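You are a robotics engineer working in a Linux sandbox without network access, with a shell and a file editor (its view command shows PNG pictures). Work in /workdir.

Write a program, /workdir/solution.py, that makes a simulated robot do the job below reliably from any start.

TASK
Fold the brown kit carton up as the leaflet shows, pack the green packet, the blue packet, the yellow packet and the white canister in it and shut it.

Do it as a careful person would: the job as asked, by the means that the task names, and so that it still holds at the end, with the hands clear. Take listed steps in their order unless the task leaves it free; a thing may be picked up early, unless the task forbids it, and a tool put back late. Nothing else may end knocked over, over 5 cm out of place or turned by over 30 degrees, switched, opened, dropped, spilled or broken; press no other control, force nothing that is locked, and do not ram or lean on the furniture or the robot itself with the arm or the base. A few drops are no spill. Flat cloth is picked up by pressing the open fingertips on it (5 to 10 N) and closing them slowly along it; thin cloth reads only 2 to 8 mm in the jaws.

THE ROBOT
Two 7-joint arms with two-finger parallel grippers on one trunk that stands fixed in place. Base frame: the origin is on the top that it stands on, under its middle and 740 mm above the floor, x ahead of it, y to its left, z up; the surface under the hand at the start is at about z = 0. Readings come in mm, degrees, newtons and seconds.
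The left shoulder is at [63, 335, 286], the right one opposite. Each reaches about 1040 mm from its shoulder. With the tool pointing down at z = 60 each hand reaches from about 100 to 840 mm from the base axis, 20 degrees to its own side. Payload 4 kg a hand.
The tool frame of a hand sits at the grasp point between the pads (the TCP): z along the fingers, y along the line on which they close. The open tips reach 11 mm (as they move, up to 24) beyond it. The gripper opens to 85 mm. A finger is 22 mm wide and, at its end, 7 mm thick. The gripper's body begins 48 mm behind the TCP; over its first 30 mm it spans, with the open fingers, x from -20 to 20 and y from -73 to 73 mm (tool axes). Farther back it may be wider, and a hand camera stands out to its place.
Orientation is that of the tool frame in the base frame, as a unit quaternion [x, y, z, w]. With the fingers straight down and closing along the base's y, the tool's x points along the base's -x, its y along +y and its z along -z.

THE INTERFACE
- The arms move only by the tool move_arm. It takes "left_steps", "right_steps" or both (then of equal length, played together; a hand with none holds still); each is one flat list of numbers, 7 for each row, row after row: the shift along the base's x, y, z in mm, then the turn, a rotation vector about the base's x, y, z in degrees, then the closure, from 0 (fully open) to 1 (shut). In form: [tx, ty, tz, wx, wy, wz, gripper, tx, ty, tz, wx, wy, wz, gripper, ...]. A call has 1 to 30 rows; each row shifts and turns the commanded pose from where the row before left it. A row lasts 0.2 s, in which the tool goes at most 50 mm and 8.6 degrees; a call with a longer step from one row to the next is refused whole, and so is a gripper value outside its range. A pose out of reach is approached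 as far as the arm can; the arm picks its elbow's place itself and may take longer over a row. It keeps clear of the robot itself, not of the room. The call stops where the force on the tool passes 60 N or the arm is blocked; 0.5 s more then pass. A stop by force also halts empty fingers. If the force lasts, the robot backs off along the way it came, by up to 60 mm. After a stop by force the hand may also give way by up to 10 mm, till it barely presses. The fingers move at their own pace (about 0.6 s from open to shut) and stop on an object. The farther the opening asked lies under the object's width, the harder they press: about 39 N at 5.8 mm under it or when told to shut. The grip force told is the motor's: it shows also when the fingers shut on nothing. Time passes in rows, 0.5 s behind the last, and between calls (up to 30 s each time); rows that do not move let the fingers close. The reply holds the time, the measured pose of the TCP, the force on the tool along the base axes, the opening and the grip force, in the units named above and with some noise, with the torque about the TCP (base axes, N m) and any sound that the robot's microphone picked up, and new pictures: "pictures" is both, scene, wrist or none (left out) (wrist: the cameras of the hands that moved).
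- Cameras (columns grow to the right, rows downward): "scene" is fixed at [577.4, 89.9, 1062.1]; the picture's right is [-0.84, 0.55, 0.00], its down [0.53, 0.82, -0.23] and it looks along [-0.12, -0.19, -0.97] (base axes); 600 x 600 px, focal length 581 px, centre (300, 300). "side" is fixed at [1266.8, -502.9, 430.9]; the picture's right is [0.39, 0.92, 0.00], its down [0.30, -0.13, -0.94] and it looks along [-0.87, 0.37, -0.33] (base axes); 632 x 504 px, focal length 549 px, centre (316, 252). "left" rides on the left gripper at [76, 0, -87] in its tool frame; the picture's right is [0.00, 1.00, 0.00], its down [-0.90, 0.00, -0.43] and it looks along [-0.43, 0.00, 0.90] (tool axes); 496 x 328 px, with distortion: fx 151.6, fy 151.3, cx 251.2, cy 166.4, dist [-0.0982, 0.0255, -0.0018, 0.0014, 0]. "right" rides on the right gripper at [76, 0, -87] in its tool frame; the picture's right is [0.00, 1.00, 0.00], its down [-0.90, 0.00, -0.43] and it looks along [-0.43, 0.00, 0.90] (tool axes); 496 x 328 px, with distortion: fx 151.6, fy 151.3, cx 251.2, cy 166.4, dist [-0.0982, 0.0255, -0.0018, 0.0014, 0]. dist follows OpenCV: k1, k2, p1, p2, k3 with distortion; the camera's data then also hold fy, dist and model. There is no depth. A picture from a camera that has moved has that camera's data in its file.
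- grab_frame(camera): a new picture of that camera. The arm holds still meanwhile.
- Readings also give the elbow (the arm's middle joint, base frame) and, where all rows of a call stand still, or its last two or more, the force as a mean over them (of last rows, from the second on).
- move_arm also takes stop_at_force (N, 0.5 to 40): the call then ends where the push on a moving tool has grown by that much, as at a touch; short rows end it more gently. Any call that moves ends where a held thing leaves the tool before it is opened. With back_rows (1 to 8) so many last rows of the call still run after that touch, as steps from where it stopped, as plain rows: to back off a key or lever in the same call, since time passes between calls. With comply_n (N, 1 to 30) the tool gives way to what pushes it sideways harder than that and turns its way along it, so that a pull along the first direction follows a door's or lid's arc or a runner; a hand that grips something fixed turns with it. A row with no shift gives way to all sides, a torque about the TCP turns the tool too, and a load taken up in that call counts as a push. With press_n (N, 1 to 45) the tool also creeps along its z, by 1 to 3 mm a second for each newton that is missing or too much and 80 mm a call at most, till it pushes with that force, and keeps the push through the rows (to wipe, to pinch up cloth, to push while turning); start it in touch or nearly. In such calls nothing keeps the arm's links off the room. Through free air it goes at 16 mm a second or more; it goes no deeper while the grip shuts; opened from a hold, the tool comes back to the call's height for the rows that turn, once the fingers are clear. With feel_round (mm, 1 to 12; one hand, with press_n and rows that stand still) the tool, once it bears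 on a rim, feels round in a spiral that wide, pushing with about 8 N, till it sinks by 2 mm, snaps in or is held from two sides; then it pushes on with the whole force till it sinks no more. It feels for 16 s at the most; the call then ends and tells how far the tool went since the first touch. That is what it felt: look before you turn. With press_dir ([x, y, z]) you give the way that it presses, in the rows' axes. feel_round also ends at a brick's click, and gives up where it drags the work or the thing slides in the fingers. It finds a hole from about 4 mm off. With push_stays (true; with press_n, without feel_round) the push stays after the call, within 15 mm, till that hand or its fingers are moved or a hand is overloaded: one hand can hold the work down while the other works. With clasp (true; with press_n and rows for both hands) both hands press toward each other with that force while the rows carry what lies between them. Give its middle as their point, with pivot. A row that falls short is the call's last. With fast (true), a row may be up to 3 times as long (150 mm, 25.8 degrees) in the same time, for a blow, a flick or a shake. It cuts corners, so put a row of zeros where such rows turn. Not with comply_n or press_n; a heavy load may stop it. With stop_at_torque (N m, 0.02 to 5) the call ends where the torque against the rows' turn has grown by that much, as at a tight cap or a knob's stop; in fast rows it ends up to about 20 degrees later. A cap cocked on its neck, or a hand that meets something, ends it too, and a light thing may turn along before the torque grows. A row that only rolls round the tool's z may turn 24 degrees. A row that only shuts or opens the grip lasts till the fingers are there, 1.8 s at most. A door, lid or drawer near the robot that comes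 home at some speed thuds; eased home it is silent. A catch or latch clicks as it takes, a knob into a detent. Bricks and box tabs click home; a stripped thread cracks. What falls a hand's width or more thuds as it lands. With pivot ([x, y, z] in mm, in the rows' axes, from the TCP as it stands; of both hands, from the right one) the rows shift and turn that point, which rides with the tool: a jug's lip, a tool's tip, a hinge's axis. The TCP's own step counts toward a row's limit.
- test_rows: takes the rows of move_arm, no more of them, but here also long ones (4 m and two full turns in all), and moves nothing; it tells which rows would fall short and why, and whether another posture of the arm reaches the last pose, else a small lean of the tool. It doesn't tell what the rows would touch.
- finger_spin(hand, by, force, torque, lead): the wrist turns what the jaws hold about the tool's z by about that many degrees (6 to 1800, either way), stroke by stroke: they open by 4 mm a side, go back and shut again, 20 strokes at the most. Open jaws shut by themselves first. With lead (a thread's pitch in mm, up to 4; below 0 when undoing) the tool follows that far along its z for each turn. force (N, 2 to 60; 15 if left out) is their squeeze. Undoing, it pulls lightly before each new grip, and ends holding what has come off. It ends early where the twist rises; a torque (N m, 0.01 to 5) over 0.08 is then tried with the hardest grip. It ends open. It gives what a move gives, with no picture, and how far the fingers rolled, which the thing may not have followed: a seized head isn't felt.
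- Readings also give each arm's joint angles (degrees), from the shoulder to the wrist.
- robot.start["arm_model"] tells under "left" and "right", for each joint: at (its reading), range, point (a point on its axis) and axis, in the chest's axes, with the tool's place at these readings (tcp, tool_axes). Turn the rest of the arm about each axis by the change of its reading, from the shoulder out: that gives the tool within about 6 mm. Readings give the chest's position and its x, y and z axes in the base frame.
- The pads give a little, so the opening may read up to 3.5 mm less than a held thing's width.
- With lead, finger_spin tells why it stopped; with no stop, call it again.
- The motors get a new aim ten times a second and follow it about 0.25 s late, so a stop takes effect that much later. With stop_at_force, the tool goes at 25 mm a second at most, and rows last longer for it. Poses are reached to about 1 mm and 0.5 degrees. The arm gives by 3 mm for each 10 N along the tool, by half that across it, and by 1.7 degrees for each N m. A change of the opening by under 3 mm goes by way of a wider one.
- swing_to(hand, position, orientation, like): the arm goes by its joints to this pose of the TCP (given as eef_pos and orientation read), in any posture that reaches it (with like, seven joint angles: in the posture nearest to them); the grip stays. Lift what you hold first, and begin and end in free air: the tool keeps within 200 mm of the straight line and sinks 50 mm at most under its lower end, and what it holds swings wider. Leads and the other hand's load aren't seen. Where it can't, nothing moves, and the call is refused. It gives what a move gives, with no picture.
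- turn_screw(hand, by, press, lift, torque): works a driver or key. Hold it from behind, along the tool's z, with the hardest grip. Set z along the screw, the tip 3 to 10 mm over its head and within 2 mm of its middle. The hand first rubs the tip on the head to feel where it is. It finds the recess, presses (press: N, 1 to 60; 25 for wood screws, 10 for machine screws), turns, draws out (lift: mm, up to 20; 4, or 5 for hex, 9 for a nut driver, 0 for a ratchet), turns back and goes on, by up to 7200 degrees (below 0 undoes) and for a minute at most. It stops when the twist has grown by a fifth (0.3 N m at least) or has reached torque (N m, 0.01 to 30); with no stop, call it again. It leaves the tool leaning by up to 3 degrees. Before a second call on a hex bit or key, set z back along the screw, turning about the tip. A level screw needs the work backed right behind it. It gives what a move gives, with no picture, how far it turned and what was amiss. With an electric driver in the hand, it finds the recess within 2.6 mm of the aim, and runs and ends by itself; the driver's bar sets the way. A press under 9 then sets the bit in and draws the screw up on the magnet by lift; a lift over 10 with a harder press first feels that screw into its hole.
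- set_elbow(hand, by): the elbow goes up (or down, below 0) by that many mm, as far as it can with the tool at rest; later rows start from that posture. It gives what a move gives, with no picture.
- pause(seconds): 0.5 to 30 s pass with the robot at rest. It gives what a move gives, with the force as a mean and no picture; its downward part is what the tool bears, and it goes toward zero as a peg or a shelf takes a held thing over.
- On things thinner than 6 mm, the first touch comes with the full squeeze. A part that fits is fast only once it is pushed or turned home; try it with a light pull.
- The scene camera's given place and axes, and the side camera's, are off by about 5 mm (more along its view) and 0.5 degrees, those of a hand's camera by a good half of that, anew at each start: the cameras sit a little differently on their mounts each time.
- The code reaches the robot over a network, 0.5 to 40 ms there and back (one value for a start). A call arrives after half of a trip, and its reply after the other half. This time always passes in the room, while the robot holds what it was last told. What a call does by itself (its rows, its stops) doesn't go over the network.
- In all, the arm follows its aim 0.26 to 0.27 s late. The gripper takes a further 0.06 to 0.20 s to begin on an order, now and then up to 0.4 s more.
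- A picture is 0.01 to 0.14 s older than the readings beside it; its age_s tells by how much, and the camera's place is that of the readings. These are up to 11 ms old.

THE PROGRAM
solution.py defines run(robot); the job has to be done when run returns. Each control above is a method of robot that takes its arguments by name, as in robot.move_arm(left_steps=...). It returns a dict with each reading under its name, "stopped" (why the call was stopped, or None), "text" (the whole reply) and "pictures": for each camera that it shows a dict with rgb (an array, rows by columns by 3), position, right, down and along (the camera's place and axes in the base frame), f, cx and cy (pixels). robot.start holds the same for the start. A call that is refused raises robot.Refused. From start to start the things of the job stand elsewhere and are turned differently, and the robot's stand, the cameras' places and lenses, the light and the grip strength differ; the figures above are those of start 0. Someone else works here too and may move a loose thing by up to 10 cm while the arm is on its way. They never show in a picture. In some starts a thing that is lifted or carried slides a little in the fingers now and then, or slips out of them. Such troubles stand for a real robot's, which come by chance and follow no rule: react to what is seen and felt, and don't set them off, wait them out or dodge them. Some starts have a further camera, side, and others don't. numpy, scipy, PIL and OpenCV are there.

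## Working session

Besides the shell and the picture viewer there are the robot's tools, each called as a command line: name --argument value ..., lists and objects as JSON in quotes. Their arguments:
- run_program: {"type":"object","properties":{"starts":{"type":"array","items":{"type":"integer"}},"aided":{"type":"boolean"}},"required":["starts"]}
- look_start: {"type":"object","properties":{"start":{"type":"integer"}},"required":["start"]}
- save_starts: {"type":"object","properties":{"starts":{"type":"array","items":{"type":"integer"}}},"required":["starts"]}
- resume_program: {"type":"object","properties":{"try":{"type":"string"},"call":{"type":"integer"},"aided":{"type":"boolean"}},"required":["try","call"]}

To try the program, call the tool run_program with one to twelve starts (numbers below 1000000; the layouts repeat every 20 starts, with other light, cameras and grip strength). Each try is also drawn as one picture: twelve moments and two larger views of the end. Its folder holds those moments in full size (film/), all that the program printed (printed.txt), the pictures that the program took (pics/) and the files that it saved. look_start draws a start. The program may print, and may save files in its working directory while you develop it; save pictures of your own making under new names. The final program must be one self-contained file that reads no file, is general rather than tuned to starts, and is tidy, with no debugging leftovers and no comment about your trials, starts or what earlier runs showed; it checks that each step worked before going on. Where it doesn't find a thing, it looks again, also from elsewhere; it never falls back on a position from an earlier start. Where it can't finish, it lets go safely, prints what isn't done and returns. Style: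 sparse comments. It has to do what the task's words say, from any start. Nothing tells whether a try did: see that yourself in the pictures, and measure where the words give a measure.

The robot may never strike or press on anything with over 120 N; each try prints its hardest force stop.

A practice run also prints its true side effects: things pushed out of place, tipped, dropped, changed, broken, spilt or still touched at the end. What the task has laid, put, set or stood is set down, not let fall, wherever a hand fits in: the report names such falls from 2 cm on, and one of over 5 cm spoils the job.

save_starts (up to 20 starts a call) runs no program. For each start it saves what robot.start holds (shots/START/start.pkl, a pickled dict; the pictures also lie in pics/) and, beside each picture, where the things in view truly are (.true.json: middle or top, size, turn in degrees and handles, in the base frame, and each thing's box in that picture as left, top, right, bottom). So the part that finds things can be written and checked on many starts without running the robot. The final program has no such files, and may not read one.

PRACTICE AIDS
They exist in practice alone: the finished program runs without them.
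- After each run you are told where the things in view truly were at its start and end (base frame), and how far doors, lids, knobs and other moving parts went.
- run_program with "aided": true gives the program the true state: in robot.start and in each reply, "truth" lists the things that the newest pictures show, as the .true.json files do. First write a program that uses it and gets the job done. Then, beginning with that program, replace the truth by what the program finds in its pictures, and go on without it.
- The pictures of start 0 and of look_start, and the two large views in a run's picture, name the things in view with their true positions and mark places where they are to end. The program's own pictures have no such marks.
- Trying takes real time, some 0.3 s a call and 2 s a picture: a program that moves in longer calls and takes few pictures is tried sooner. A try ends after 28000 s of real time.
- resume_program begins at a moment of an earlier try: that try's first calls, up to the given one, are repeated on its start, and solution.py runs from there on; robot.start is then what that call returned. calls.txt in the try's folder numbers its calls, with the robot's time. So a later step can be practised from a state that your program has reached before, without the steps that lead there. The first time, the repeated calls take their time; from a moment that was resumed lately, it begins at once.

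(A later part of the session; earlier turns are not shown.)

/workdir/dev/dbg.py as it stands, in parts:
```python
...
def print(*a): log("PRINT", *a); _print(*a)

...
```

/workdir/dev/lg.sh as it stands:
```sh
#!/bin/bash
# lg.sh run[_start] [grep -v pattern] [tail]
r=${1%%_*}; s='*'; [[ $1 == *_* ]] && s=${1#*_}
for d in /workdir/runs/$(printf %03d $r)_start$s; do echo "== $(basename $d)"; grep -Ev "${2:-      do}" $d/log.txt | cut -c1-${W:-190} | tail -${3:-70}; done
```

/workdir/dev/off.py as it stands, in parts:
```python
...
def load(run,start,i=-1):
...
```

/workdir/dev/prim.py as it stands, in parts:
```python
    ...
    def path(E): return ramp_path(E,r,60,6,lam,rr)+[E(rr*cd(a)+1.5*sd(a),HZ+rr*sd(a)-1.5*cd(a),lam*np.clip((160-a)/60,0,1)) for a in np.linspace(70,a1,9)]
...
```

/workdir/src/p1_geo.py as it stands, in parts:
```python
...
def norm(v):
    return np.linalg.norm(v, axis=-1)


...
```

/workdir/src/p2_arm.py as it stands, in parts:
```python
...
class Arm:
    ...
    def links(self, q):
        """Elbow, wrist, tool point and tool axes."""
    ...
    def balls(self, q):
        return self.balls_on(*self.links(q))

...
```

```bash
cd /workdir; cat src/p3_see.py
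```

```text
# ---------------------------------------------------------------- seeing

CARD_WARMTH = 0.13
CAMERA_DOUBT = {"scene": (6, 0.5), "side": (6, 0.5), "left": (2.5, 0.3), "right": (2.5, 0.3)}


def grow(mask, pixels):
    return cv2.dilate(mask.astype(np.uint8), np.ones((2 * pixels + 1,) * 2, np.uint8)) > 0


def fill(image, points, value):
    if np.isfinite(points).all():
        cv2.fillConvexPoly(image, np.round(16 * hull(points)).astype(np.int32), value, shift=4)


def sample(image, uv):
    flat = np.nan_to_num(uv, nan=-9).reshape(-1, 2)
    grid = np.resize(flat, (-(-len(flat) // 1024), 1024, 2)).astype(np.float32)
    values = cv2.remap(image, grid, None, cv2.INTER_LINEAR, borderValue=float("nan"))
    return values.ravel()[:len(flat)].reshape(uv.shape[:-1])


class Camera:
    """The lens of a camera, its colour cast and the error of its mount."""

    def __init__(self, name, picture):
        self.name = name
        self.focal = vec(picture["f"], picture.get("fy", picture["f"]))
        self.centre = vec(picture["cx"], picture["cy"]) - 0.5
        self.dist = vec(*picture.get("dist", [0] * 5))
        self.error = np.zeros(6)
        rgb = picture["rgb"].reshape(-1, 3) + 1.0
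        chroma = rgb / rgb.mean(1, keepdims=True)
        lit = (rgb.mean(1) > 50) & (rgb.max(1) < 245)
        self.cast = np.median(chroma[lit], 0)
        for _ in range(3):
            self.cast = np.median(chroma[lit & (np.abs(chroma - self.cast).max(1) < 0.05)], 0)
        rows, columns = picture["rgb"].shape[:2]
        self.coarse = self.rays(np.stack(np.meshgrid(np.arange(1.5, columns, 4), np.arange(1.5, rows, 4)), -1))

    def distort(self, xy):
        k1, k2, p1, p2, k3 = self.dist
        x, y = xy[..., 0], xy[..., 1]
        r2 = x * x + y * y
        scale = np.where(r2 < 9, 1 + r2 * (k1 + r2 * (k2 + r2 * k3)), np.nan)
        return np.stack([x * scale + 2 * p1 * x * y + p2 * (r2 + 2 * x * x),
                         y * scale + 2 * p2 * x * y + p1 * (r2 + 2 * y * y)], -1)

    def rays(self, uv):
        seen = (uv - self.centre) / self.focal
        xy = seen.copy()
        for _ in range(25):
            xy += 0.5 * np.nan_to_num(seen - self.distort(xy))
        rays = np.concatenate([xy, np.ones_like(xy[..., :1])], -1)
        return rays / norm(rays)[..., None]


class View:
    """One picture, sorted by colour, with the parts that the robot hides marked blind."""

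    def __init__(self, camera, picture, balls):
        self.camera = camera
        self.given = pose(np.column_stack([picture[k] for k in ("right", "down", "along")]), picture["position"])
        rgb = picture["rgb"].astype(np.float32) / camera.cast.astype(np.float32)
        self.bright = rgb.mean(2)
        red, green, blue = np.moveaxis(rgb / (3 * self.bright[..., None] + 6), -1, 0)
        self.warmth = red - blue
        self.neutral = np.maximum(np.abs(self.warmth), np.abs(green - 1 / 3)) < 0.05
        self.colours = {
            "green packet": green - np.maximum(red, blue) > 0.035,
            "blue packet": (blue - red > 0.09) & (self.bright > 0.25 * np.median(self.bright)),
            "yellow packet": (self.warmth > 0.08) & (green - blue > 0.6 * self.warmth + 0.016),
        }
        self.dark = (self.bright < 0.6 * np.median(self.bright)) & (self.warmth < 0.05)
        self.hidden = self.covered_by(balls)
        self.card = self.board = None

    def pose(self, error=None):
        error = self.camera.error if error is None else error
        return self.given @ pose(Rotation.from_rotvec(np.radians(error[3:])).as_matrix(), error[:3])

    def project(self, points, error=None):
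        T = self.pose(error)
        local = (points - T[:3, 3]) @ T[:3, :3]
        depth = np.where(local[..., 2:] > 5, local[..., 2:], np.nan)
        return self.camera.distort(local[..., :2] / depth) * self.camera.focal + self.camera.centre

    def point_at(self, uv, z):
        T = self.pose()
        ray = T[:3, :3] @ self.camera.rays(uv)
        return T[:3, 3] + ray * (z - T[2, 3]) / min(ray[2], -1e-3)

    def full_size(self, coarse):
        return cv2.resize(coarse.astype(np.uint8), self.bright.shape[::-1], interpolation=cv2.INTER_NEAREST) > 0

    def covered_by(self, balls):
        centres = apply(np.linalg.inv(self.given), balls[:, :3])
        along = self.camera.coarse @ centres.T
        return self.full_size(((along > 0) & (norm(centres) ** 2 - along ** 2 < balls[:, 3] ** 2)).any(-1))

    def covered_by_leaflet(self, leaflet, margin=20):
        T = np.linalg.inv(leaflet) @ self.pose()
        rays = self.camera.coarse @ T[:3, :3].T
        normals = vec(X, -X, Y, Z, -Z, (0, -0.883, 0.470))
        gaps = vec(210, 210, 96, 265, -margin, 85) + margin - normals @ T[:3, 3]
        speed = rays @ normals.T + 1e-9
        enter, leave = np.where(speed < 0, gaps / speed, 0).max(-1), np.where(speed > 0, gaps / speed, 1e9).min(-1)
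        return self.full_size(enter < leave)

    def sort_out(self, leaflet):
        """Make the card image: 1 on card, 0 off it and NaN where the picture cannot tell."""
        if leaflet is not None:
            self.hidden = self.hidden | self.covered_by_leaflet(leaflet)
        coloured = cv2.morphologyEx(sum(self.colours.values()).astype(np.uint8), cv2.MORPH_OPEN, np.ones((2, 2)))
        blind = self.hidden | grow(self.dark, 1) | grow(coloured, 3)
        self.card = np.where(blind, np.nan, np.clip(self.warmth / CARD_WARMTH, -0.2, 1.2)).astype(np.float32)

    def draw(self, slabs):
        """Number each pixel by the panel seen there, from 1."""
        image = np.zeros(self.bright.shape, np.uint8)
        eye = self.given[:3, 3]
        order = sorted(enumerate(slabs.values(), 1), key=lambda s: (s[1][..., 2].max() > 8, -norm(s[1].mean((0, 1)) - eye)))
        for number, slab in order:
            rim = slab + np.linspace(0, 1, 4, endpoint=False)[:, None, None, None] * (np.roll(slab, -1, 1) - slab)
            uv = self.project(rim.reshape(-1, 3))
            uv = uv[np.isfinite(uv).all(1)]
            if len(uv) > 2:
                fill(image, uv, number)
        return image


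def match_on_table(views, image_of, points, weights, cell):
    """The table pose at which weighted sample points best match an image of evidence (-1 to 1)."""
    xs, ys = np.arange(-700, 1300, cell), np.arange(-1400, 1400, cell)
    grid = np.stack(np.meshgrid(xs, ys, indexing="ij"), -1)
    images = [image_of(view) for view in views]
    maps = {}
    for z in set(points[:, 2]):
        spots = np.concatenate([grid, np.full(grid.shape[:2] + (1,), z)], -1)
        seen = np.stack([sample(image, view.project(spots)) for view, image in zip(views, images)])
        maps[z] = np.nansum(seen, 0) / (np.isfinite(seen).sum(0) + 0.5)
    rim = int(norm(points[:, :2]).max() / cell) + 1
    best = -np.inf, None
    for yaw in np.arange(0, 360, cell / 2):
        total = 0
        for (i, j), z, weight in zip(np.round(points @ turn(Z, yaw).T / cell).astype(int)[:, :2] + rim, points[:, 2], weights):
            total = total + weight * maps[z][i:len(xs) - 2 * rim + i, j:len(ys) - 2 * rim + j]
        i, j = np.unravel_index(total.argmax(), total.shape)
        if total[i, j] > best[0]:
            best = total[i, j], vec(xs[i + rim], ys[j + rim], yaw)
    return best[0] / np.abs(weights).sum(), best[1]


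def find_carton(views, carton):
    """Search the whole table for a carton that is folded as far as this one."""
    slabs = carton.moved((0, 0, 0)).slabs().values()
    grid = np.stack(np.meshgrid(np.arange(-325, 215, 20), np.arange(-170, 171, 20)), -1).reshape(-1, 2)
    away = np.stack([outside(hull(slab.reshape(-1, 3)), grid) for slab in slabs])
    heights = vec(*[10 * round(slab[..., 2].mean() / 10) + CARD for slab in slabs])
    points = np.column_stack([grid, np.where(away < 1, heights[:, None], CARD).max(0)])
    near = away.min(0) < 35
    score, place = match_on_table(views, lambda view: 2 * np.clip(view.card, 0, 1) - 1,
                                  points[near], np.where(away.min(0)[near] < 1, 1.0, -1.0), 10)
    return carton.moved(place) if score > 0.35 else None


def find_leaflet(views, carton):
    def paper(view):
        warm = np.clip((cv2.blur(view.warmth, (5, 5)) - 0.022) / 0.012, -1, 1)
        return np.where(view.hidden | view.dark | grow(view.draw(carton.slabs()), 4), np.nan, warm).astype(np.float32)

    across, up = np.meshgrid(np.linspace(-255, 255, 18), np.linspace(-0.08, 1.08, 8))
    across, up = across.ravel(), up.ravel()
    points = np.column_stack([across, -96 + 141 * up - 10 * (up < 0), np.maximum(0, 265 * up)])
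    on_board = (np.abs(across) < 210) & (up > 0) & (up < 1)
    score, place = match_on_table(views, paper, points, np.where(on_board, 1.0, -0.6), 12)
    return on_table(*place) if score > 0.22 else None


def outline_samples():
    names, ends = [], []
    for name, panel in PANELS.items():
        for a, b in zip(panel.outline, np.roll(panel.outline, -1, 0)):
            length = norm(b - a)
            for t in np.arange(5, length - 3, 7):
                names.append(name)
                ends.append((a + (b - a) * t / length, a + (b - a) * (t + 2) / length))
    return vec(*[list(PANELS).index(name) for name in names]).astype(int), vec(*ends)


EDGE_PANEL, EDGE_ENDS = outline_samples()


def panel_points(carton, panel, points):
    frames = carton.panel_frames()
    T = np.stack([frames[name] for name in PANELS])[panel]
    return (T[:, :3, :3] @ points[..., None])[..., 0] + T[:, :3, 3]


def measure_edges(view, carton, reach):
    """Find the carton's silhouette within reach pixels of where the model has it."""
    shape = (view.draw(carton.slabs()) > 0).astype(np.float32)
    faces = np.stack([at_height(EDGE_ENDS[:, 0], z) for z in (0.1, CARD)])
    uv = np.stack([view.project(panel_points(carton, EDGE_PANEL, face)) for face in faces])
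    ahead = view.project(panel_points(carton, EDGE_PANEL, at_height(EDGE_ENDS[:, 1], CARD))) - uv[1]
    normal = ahead[:, ::-1] * (1, -1) / norm(ahead)[:, None]
    normal *= np.where(sample(shape, uv[1] + 3 * normal) > sample(shape, uv[1] - 3 * normal), -1, 1)[:, None]
    outer = (((uv[1] - uv[0]) * normal).sum(1) > 0).astype(int), np.arange(len(normal))
    points, uv = faces[outer], uv[outer]
    model = sample(shape, uv[:, None] + vec(-4, -1.5, 1.7, 3, 5)[:, None] * normal[:, None])
    keep = (model[:, :2].min(1) > 0.6) & (model[:, 2:].max(1) < 0.3)
    steps = np.arange(-reach - 4, reach + 4.1, 0.5)
    windows = np.lib.stride_tricks.sliding_window_view(
        sample(view.card, uv[:, None] + steps[:, None] * normal[:, None]), 17, axis=1)
    drop = np.nan_to_num(windows[..., :8].mean(-1) - windows[..., 9:].mean(-1))
    at = (drop - 0.01 * np.abs(steps[8:-8])).argmax(1)
    window = windows[np.arange(len(at)), at]
    inner, beyond = window[:, :3].mean(1), window[:, -3:].mean(1)
    keep &= np.isfinite(window).all(1)
    in_sight = keep.sum()
    keep &= (inner > 0.65) & (beyond < 0.3)
    cover = (window[keep] - beyond[keep, None]) / (inner - beyond)[keep, None]
    offset = steps[at[keep]] + 0.5 * cover.sum(1) - 0.25
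    return EDGE_PANEL[keep], points[keep], normal[keep], (uv[keep] * normal[keep]).sum(1) + offset, in_sight


def fit_carton(views, carton, loose=(), calibrate=False, reaches=(8, 4, 2)):
    """Fit the carton's place, the loose bends and, if asked, the camera mounts to the silhouettes.

    Also gives the share of the outline in sight that lies where the fitted model has it.
    """
    cameras = list({view.camera for view in views}) if calibrate else []
    start = np.concatenate([carton.place, [carton.bends[name] for name in loose], np.zeros(6 * len(cameras))])
    doubt = np.concatenate([(10, 10, 4), [5] * len(loose), *[np.repeat(CAMERA_DOUBT[c.name], 3) for c in cameras]])
    x = np.concatenate([start[:3 + len(loose)], *[c.error for c in cameras]])

    def unpack(x):
        for camera, error in zip(cameras, x[3 + len(loose):].reshape(-1, 6)):
            camera.error = error
        return carton.moved(x[:3]).bent(dict(zip(loose, x[3:])))

    def misses(x):
        model = unpack(x)
        found = [((view.project(panel_points(model, panel, points)) * normal).sum(1) - seen)
                 for view, (panel, points, normal, seen, _) in zip(views, edges)]
        return np.concatenate([np.nan_to_num(np.concatenate(found)), 0.7 * (x - start) / doubt])

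    for reach in reaches:
        edges = [measure_edges(view, unpack(x), reach) for view in views]
        x = least_squares(misses, x, loss="cauchy", f_scale=0.25 * reach, x_scale=doubt, max_nfev=12).x
    return unpack(x), (np.abs(misses(x)[:-len(x)]) < 1.2).sum() / max(20, sum(e[-1] for e in edges))


def misfit(views, carton, regions):
    """How badly a model explains the pictures' colour and shading within the given regions."""
    slabs, total = carton.slabs(), 0.0
    for view, region in zip(views, regions):
        panel = view.draw(slabs)[region]
        shade = np.log(view.bright[region] + 5)
        mean = np.bincount(panel, shade) / np.maximum(np.bincount(panel), 1)
        total += np.abs(np.clip(view.card[region], 0, 1) - (panel > 0)).sum()
        total += 3 * np.minimum(np.abs(shade - mean[panel]), 0.25).sum()
    return total


def choose(views, models):
    """The index of the model that the pictures bear out best."""
    regions = []
    for view in views:
        drawn = np.stack([view.draw(model.slabs()) for model in models])
        regions.append(grow((drawn != drawn[0]).any(0), 4) & np.isfinite(view.card))
    return int(np.argmin([misfit(views, model, regions) for model in models]))


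def thing_outline(name):
    thing = THINGS[name]
    if thing.length == thing.width:
        return np.column_stack([cos(np.arange(0, 360, 30)), sin(np.arange(0, 360, 30))]) * thing.width / 2
    return rectangle(-thing.length, thing.length, -thing.width, thing.width) / 2


def blobs(mask):
    mask = cv2.morphologyEx(mask.astype(np.uint8), cv2.MORPH_CLOSE, np.ones((3, 3)))
    contours = cv2.findContours(mask, cv2.RETR_EXTERNAL, cv2.CHAIN_APPROX_SIMPLE)[0]
    pixel = rectangle(-0.3, 0.3, -0.3, 0.3)
    return [hull((c + pixel).reshape(-1, 2)) for c in contours if cv2.contourArea(cv2.convexHull(c)) > 25]


def share(mask, polygon):
    inside = np.zeros(mask.shape, np.uint8)
    fill(inside, polygon, 1)
    return mask[inside > 0].mean()


def middle(polygon):
    m = cv2.moments(polygon.astype(np.float32))
    return vec(m["m10"], m["m01"]) / m["m00"]


def overlap(a, b):
    a, b = a.astype(np.float32), b.astype(np.float32)
    both = cv2.intersectConvexConvex(a, b)[0]
    return both / (cv2.contourArea(a) + cv2.contourArea(b) - both)


def sightings(view, name, white, blind):
    """Blobs that have the thing's colour and silhouette, as (weight, x, y, yaw)."""
    outline = thing_outline(name)
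    shapes = [np.vstack([at_height(outline, 0), at_height(outline, THING_HEIGHT)])]
    if name in view.colours:
        colour, yaws = view.colours[name], np.arange(0, 180, 4)
        candidates = [blob for blob in blobs(colour) + blobs(colour | white)
                      if share(colour, blob) > 0.2 and share(white, blob) > 0.06]
    else:
        packets = np.zeros(white.shape, np.uint8)
        for blob in itertools.chain(*map(blobs, view.colours.values())):
            fill(packets, blob, 1)
        candidates, yaws = blobs(white & view.neutral & ~grow(packets, 1)), [0]
        shapes.append(at_height(outline, THING_HEIGHT))
    found = []
    for blob in candidates:
        centre, tried = middle(blob), []
        if np.isnan(sample(blind, blob)).any() or norm(view.point_at(centre, 0)) > 1100:
            continue
        for shape, yaw in itertools.product(shapes, yaws):
            spot = view.point_at(centre, shape[:, 2].mean())
            uv = view.project(apply(on_table(*spot[:2], yaw), shape))
            if np.isfinite(uv).all():
                drawn = hull(uv)
                off = middle(drawn) - centre
                tried.append((overlap(drawn - off, blob), yaw, *(centre - off), spot[2]))
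        if tried and max(tried)[0] > 0.72:
            fit, yaw, u, v, z = max(tried)
            spot, eye = view.point_at(vec(u, v), z), view.given[:3, 3]
            steep = eye[2] / norm(eye - spot)
            found.append(((fit - 0.68) * steep ** 2 * np.sqrt(cv2.contourArea(blob.astype(np.float32))), *spot[:2], yaw))
    return found


def find_things(views, carton, names):
    """The place (x, y, yaw) of each of these things that the views show."""
    raised = {name: slab for name, slab in carton.slabs().items() if slab[..., 2].max() > 60}
    seen = {name: [] for name in names}
    for view in views:
        blind = view.hidden | (view.draw(raised) > 0)
        blind[[0, 1, -2, -1]] = blind[:, [0, 1, -2, -1]] = True
        ground = cv2.medianBlur(np.clip(view.bright, 0, 255).astype(np.uint8), 61)
        white = (view.bright > 1.2 * np.maximum(ground, np.median(view.bright))) & (view.warmth < 0.09)
        for name in names:
            seen[name] += sightings(view, name, white, np.where(blind, np.nan, 0).astype(np.float32))
    places = {}
    for name in names:
        found = vec(*seen[name])
        if len(found):
            agree = norm(found[:, None, 1:3] - found[:, 1:3]) < 20
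            weight, x, y, yaw = found[agree[(agree @ found[:, 0]).argmax()]].T
            weight = weight ** 2 / (weight ** 2).sum()
            places[name] = vec(weight @ x, weight @ y, atan(weight @ sin(2 * yaw), weight @ cos(2 * yaw)) / 2)
    return places
```

```bash
cd /workdir; cat > tmp/a.py <<'E'
import sys; sys.path.insert(0,'/workdir/dev')
from off import *
j=load(49,0,4); a=j.planner.arms['left']; rd=vec(71.8, 26.9, 30.1, 116.9, 131.0, -25.3, 57.7); q0=a.signs*rd
print(a.signs,q0,a.shoulder); print(a.links(q0)[:3])
b=a.balls(q0); F=j.planner.fixed
d=norm(b[:,None]-F[:,:3])-RADII[:,None]-F[:,3]; print(d.min(1).round()); print(d.argmin(1))
a=j.planner.arms['right']; rd=vec(-34.4,2.0,6.0,91.9,-0.1,86.0,0.4); q=a.signs*rd; print(q,a.links(q)[:3])
print(j.planner.leaflet)
E
python3 tmp/a.py; W=200 dev/lg.sh 49_0 'xxxx' 40
```

```text
[-1.  1.  1.  1.  1.  1.  1.] [-71.8  26.9  30.1 116.9 131.  -25.3  57.7] [ 59.9 330.  285.9]
(array([119.4, 149.1, 661.3]), array([300.4,  48.6, 424.7]), array([354.6, -54.8, 136.5]))
[286. 283. 244. 279. 207. 213. 190. 163. 142. 206. 221. 169. 240. 110.  71.  38.  13. -13. -43. -62. -33.   3.  25.  58.  14. -43.]
[ 2  3  3  3  3  3  4  4  4  3  4  3  4  5  5  5  5  6  6  6  6  5  5  5 11 11]
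[-34.4   2.   -6.   91.9   0.1  86.   -0.4] (array([  72. , -338.3,  706.6]), array([ 310.9, -541.6,  685.3]), array([ 310.9, -542.5,  374.3]))
[[  -0.8   -0.6    0.   440. ]
 [   0.6   -0.8    0.  -524. ]
 [   0.     0.     1.     0. ]
 [   0.     0.     0.     1. ]]
== 049_start0
      do 62 l [  0.5 147.1  20.3] F [ 1. 15.  2.] w0.0 oF [-6. -2. 38.]
      do 63 l [  0.7 159.2  22.8] F [-1.  1. -0.] w0.0 oF [-6. -1. 38.]
  66 139s look a0.90 [374. -93.  28.] err [-0.   0.2  0.1] s+=9/6
      do 68 l [ 0.2 76.2 22.6] F [1. 6. 7.] w0.0 oF [-6. -4. 39.]
      do 70 l [  0.2 118.3 110.1] F [-0. -0.  0.] w0.0 oF [-6. -3. 39.]
  78 174s look a0.96 [375. -93.  28.] err [ 0.5 -0.7 -0.1] s+=86/85 e++=0/-6 e-+=0/-6
    things g:2/1 b:2/2 y:0/0 w:2/0
STEP 2 call 78 t=174 real=217 folding the sides ('side', -1) 10 79
  82 182s look a0.95 [375. -94.  28.] err [ 0.2 -0.8  0.1] s+=83/85
      do 83 l [ 5.7 31.8  6.3] F [-1.  7. 35.] w0.0
  89 192s look a0.92 [375. -93.  28.] err [ 0.6 -0.5  0. ]
  engage left right Press F [-4.  6. 37.]
      do 90 r [  -0.5 -161.    39.9] F [-1.  1.  0.] w0.2 oF [-2.  8. 38.]
      do 91 r [  -0.  -150.9   -0.2] F [  0. -10.   2.] w0.2 oF [-2.  7. 37.]
      do 92 r [  -0.1 -150.9   -0.1] F [  0. -15.   1.] w0.2 oF [ 0.  7. 37.]
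      do 93 r [   0.  -144.4   24.5] F [ -0. -14.   3.] w0.2 oF [-1.  7. 38.]
      do 94 r [  -0.1 -160.4   23.1] F [ 0. -0.  0.] w0.2 oF [-1.  7. 37.]
  97 200s look a0.83 [375. -94.  28.] err [ 0.5 -1.2 -0.1] s-=10/10
      do 99 r [  0.7 -75.6  23.8] F [ 0. -6.  6.] w0.2 oF [-1.  8. 36.]
      do 101 r [  -0.7 -117.5  110.1] F [-0. -0. -1.] w0.2 oF [-0.  7. 36.]
  109 234s look a0.92 [375. -94.  28.] err [ 0.4 -1.7 -0.2] s-=85/83
    things g:2/2 b:2/2 y:0/0 w:2/0
STEP 3 call 109 t=234 real=311 folding the ears ('ear', 1, 1)
  112 240s look a0.92 [374. -93.  28.] err [ 0.3 -0.1  0.1] s+=86/85 s-=82/83
      do 113 r [  0.5 -29.9   6.2] F [-6. -1. 37.] w0.2
  119 249s look a0.88 [375. -93.  28.] err [ 0.6 -0.2  0.1]
  engage right left Press F [-6. -4. 36.]
      do 120 l [40.8 81.5 12. ] F [1. 1. 0.] w23.3 oF [-6. -1. 36.]
      do 122 l [ 41.   74.3 110. ] F [0. 0. 1.] w38.1 oF [-6. -0. 36.]
  130 273s look a0.94 [375. -94.  28.] err [ 0.6 -1.8 -0.2] e++=89/88 s-=84/83
    things g:2/2 b:2/2 y:0/0 w:2/0
STEP 4 call 130 t=273 real=366 folding the ears ('ear', 1, -1)
  135 284s look a0.96 [375. -94.  28.] err [ 0.4 -1.8 -0.2]
      do 136 l [ 0.6 29.5  6.3] F [-0.  9. 36.] w0.0
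  142 293s look a0.96 [375. -95.  28.] err [ 0.8 -1.4 -0.1]
  engage left right Press F [-5.  8. 36.]
      do 143 r [ 40.6 -81.4  12.4] F [-1.  0. -1.] w22.8 oF [-1.  8. 34.]
      do 145 r [ 40.7 -73.7 111.6] F [ 1. -0. -0.] w37.2 oF [-0.  8. 35.]
PRINT Setback: the arm has no free way
PRINT FAILED 4 folding the ears [('ear', 1, -1)] Setback('the arm has no free way')
```

View /workdir/start0/pics/000_side.png

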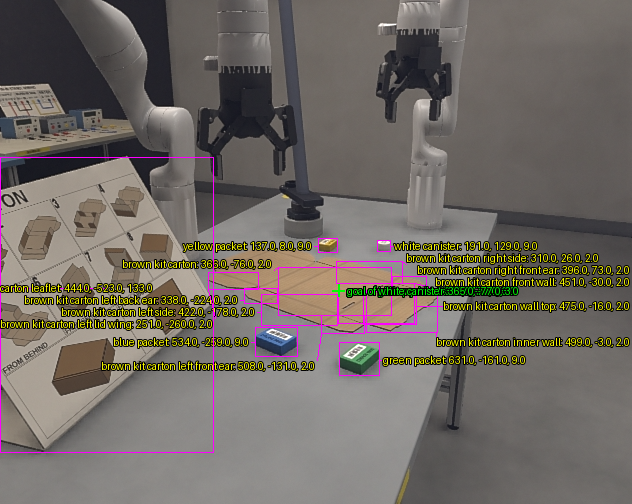

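View /workdir/start0/pics/000_scene.png

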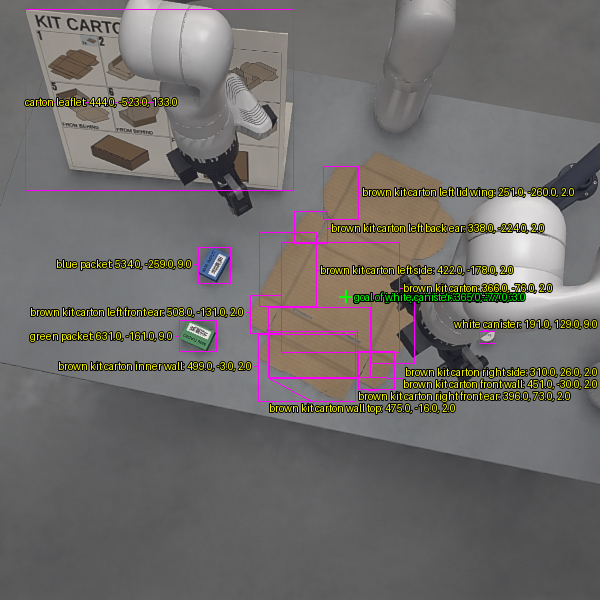

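```bash
cd /workdir; ls runs/049_start0 runs/049_start0/film; tail -12 runs/049_start0/calls.txt | cut -c1-250; ls runs/049_start0/pics | tail -5
```

```text
runs/049_start0:
calls.txt
film
film.png
log.txt
pics
printed.txt
solution.py
state.pkl

runs/049_start0/film:
00_0s.png
01_28s.png
02_44s.png
03_84s.png
04_108s.png
05_131s.png
06_139s.png
07_174s.png
08_200s.png
09_240s.png
10_273s.png
11_311s.png
136 288.0 s move_arm
137 291.2 s swing_to
138 293.0 s move_arm
139 293.0 s grab_frame
140 293.1 s grab_frame
141 293.1 s grab_frame
142 293.2 s grab_frame
143 299.5 s move_arm
144 303.0 s pause
145 305.2 s move_arm
146 308.8 s swing_to
147 310.6 s move_arm
163_right.png
164_left.json
164_left.png
165_side.json
165_side.png
```

```bash
cd /workdir; cat > tmp/b.py <<'E'
import pickle,numpy as np,cv2
ims=[]
for s in range(20):
    st=pickle.load(open(f'shots/{s}/start.pkl','rb'))
    if 'side' not in st['pictures']: continue
    p=st['pictures']['side']; im=p['rgb'].copy()
    R=np.array([p['right'],p['down'],p['along']]); 
    def pr(P):
        l=R@(np.array(P,float)-p['position']); return int(p['cx']+p['f']*l[0]/l[2]),int(p['cy']+p['f']*l[1]/l[2])
    cv2.line(im,pr((0,0,0)),pr((0,0,800)),(255,0,0),1)
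    cv2.line(im,pr((0,0,0)),pr(st['pictures']['scene']['position']),(0,255,0),1)
    cv2.putText(im,str(s),(10,30),0,1,(255,255,0),2)
    print(s,np.round(p['position']),np.round(st['pictures']['scene']['position']))
    ims.append(cv2.resize(im,(480,380)))
ims=ims[:12]
while len(ims)%4: ims.append(ims[0]*0)
cv2.imwrite('tmp/m.png',np.vstack([np.hstack(ims[i:i+4]) for i in range(0,len(ims),4)])[...,::-1])
E
python3 tmp/b.py
```

```text
0 [1267. -503.  431.] [ 577.   90. 1062.]
1 [1221. -481.  426.] [ 608.  -17. 1065.]
2 [1639. -550.  427.] [ 774. -111. 1070.]
3 [ 1084. -1380.   536.] [ 442. -416. 1100.]
4 [ 986. -925.  398.] [ 135. -135. 1124.]
5 [197. 728. 374.] [ 739.   51. 1045.]
6 [1230. -101.  524.] [ 811.  125. 1349.]
7 [1230. -262.  491.] [ 6.470e+02 -1.000e+00  1.066e+03]
8 [1751.  -37.  558.] [ 857.  103. 1466.]
9 [  693. -1257.   487.] [ 760. -490. 1411.]
10 [-1278.  1539.   669.] [ 112.  -21. 1070.]
11 [ -583. -1173.   673.] [ -21.  308. 1000.]
12 [1692. -337.  669.] [ 567.  118. 1165.]
13 [1224.  -48.  334.] [ 216.  171. 1058.]
14 [1310. -281.  480.] [843. -58. 985.]
15 [1151. -587.  379.] [ 698. -106. 1042.]
16 [1844. -373.  845.] [ 497.   40. 1055.]
17 [  676. -1167.   437.] [ 698. -406. 1392.]
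18 [1352. -235.  442.] [ 357.  -96. 1128.]
19 [1705.  103.  507.] [ 377.  346. 1105.]
```

View /workdir/tmp/m.png

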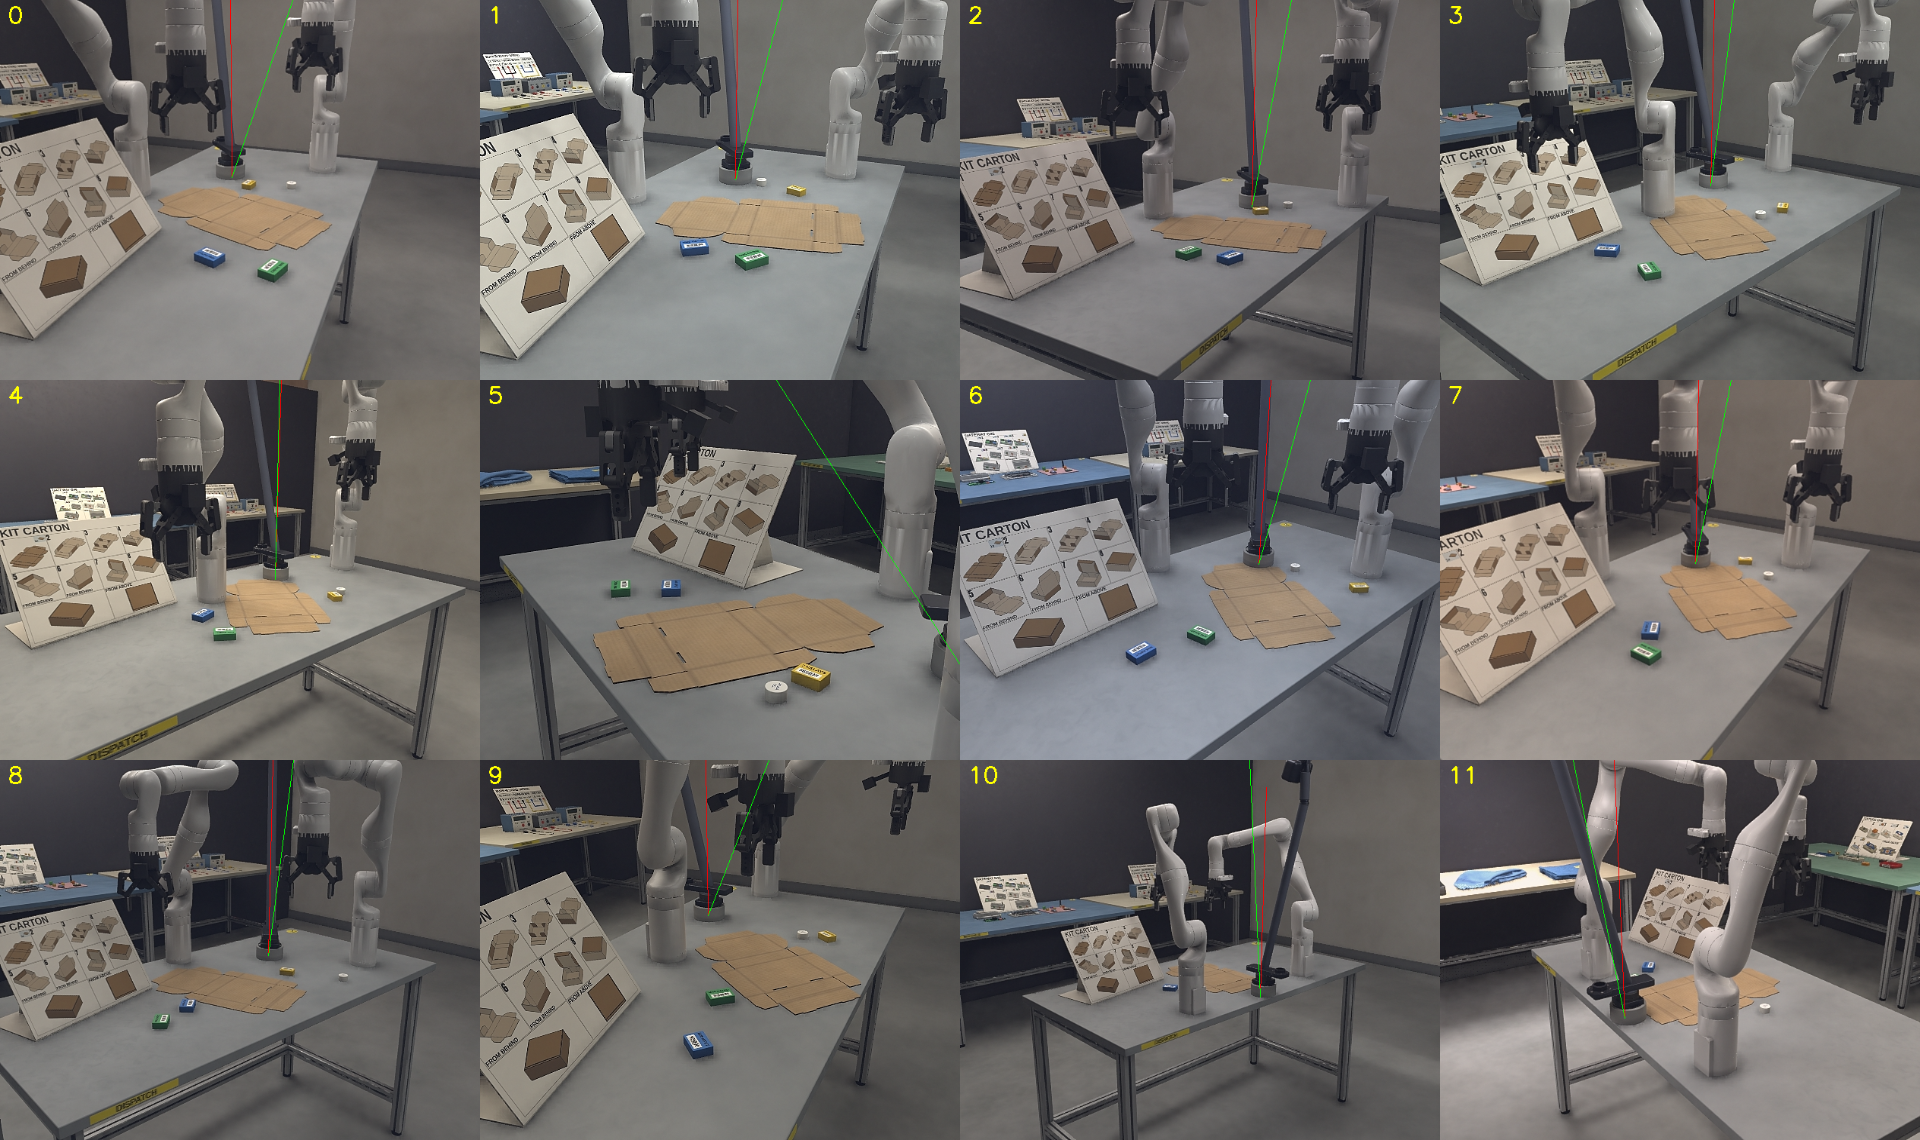

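```bash
cd /workdir; cat > tmp/b.py <<'E'
import pickle,numpy as np,cv2
ims=[]
M=[(0,0,20,50),(55,0,70,32),(-55,0,70,32),(0,0,70,35)]+[(12-0.2*z,0,z,32) for z in range(130,851,60)]
for s in (10,11,3,9,17,6):
    st=pickle.load(open(f'shots/{s}/start.pkl','rb'))
    p=st['pictures']['side']; im=p['rgb'].copy()
    R=np.array([p['right'],p['down'],p['along']]); 
    for *P,r in M:
        l=R@(np.array(P,float)-p['position']); cv2.circle(im,(int(p['cx']+p['f']*l[0]/l[2]),int(p['cy']+p['f']*l[1]/l[2])),int(p['f']*r/l[2]),(255,0,0),1)
    ims.append(cv2.resize(im,(632,504)))
cv2.imwrite('tmp/m.png',np.vstack([np.hstack(ims[i:i+3]) for i in range(0,len(ims),3)])[...,::-1])
E
python3 tmp/b.py
```

```text
(no output)
```

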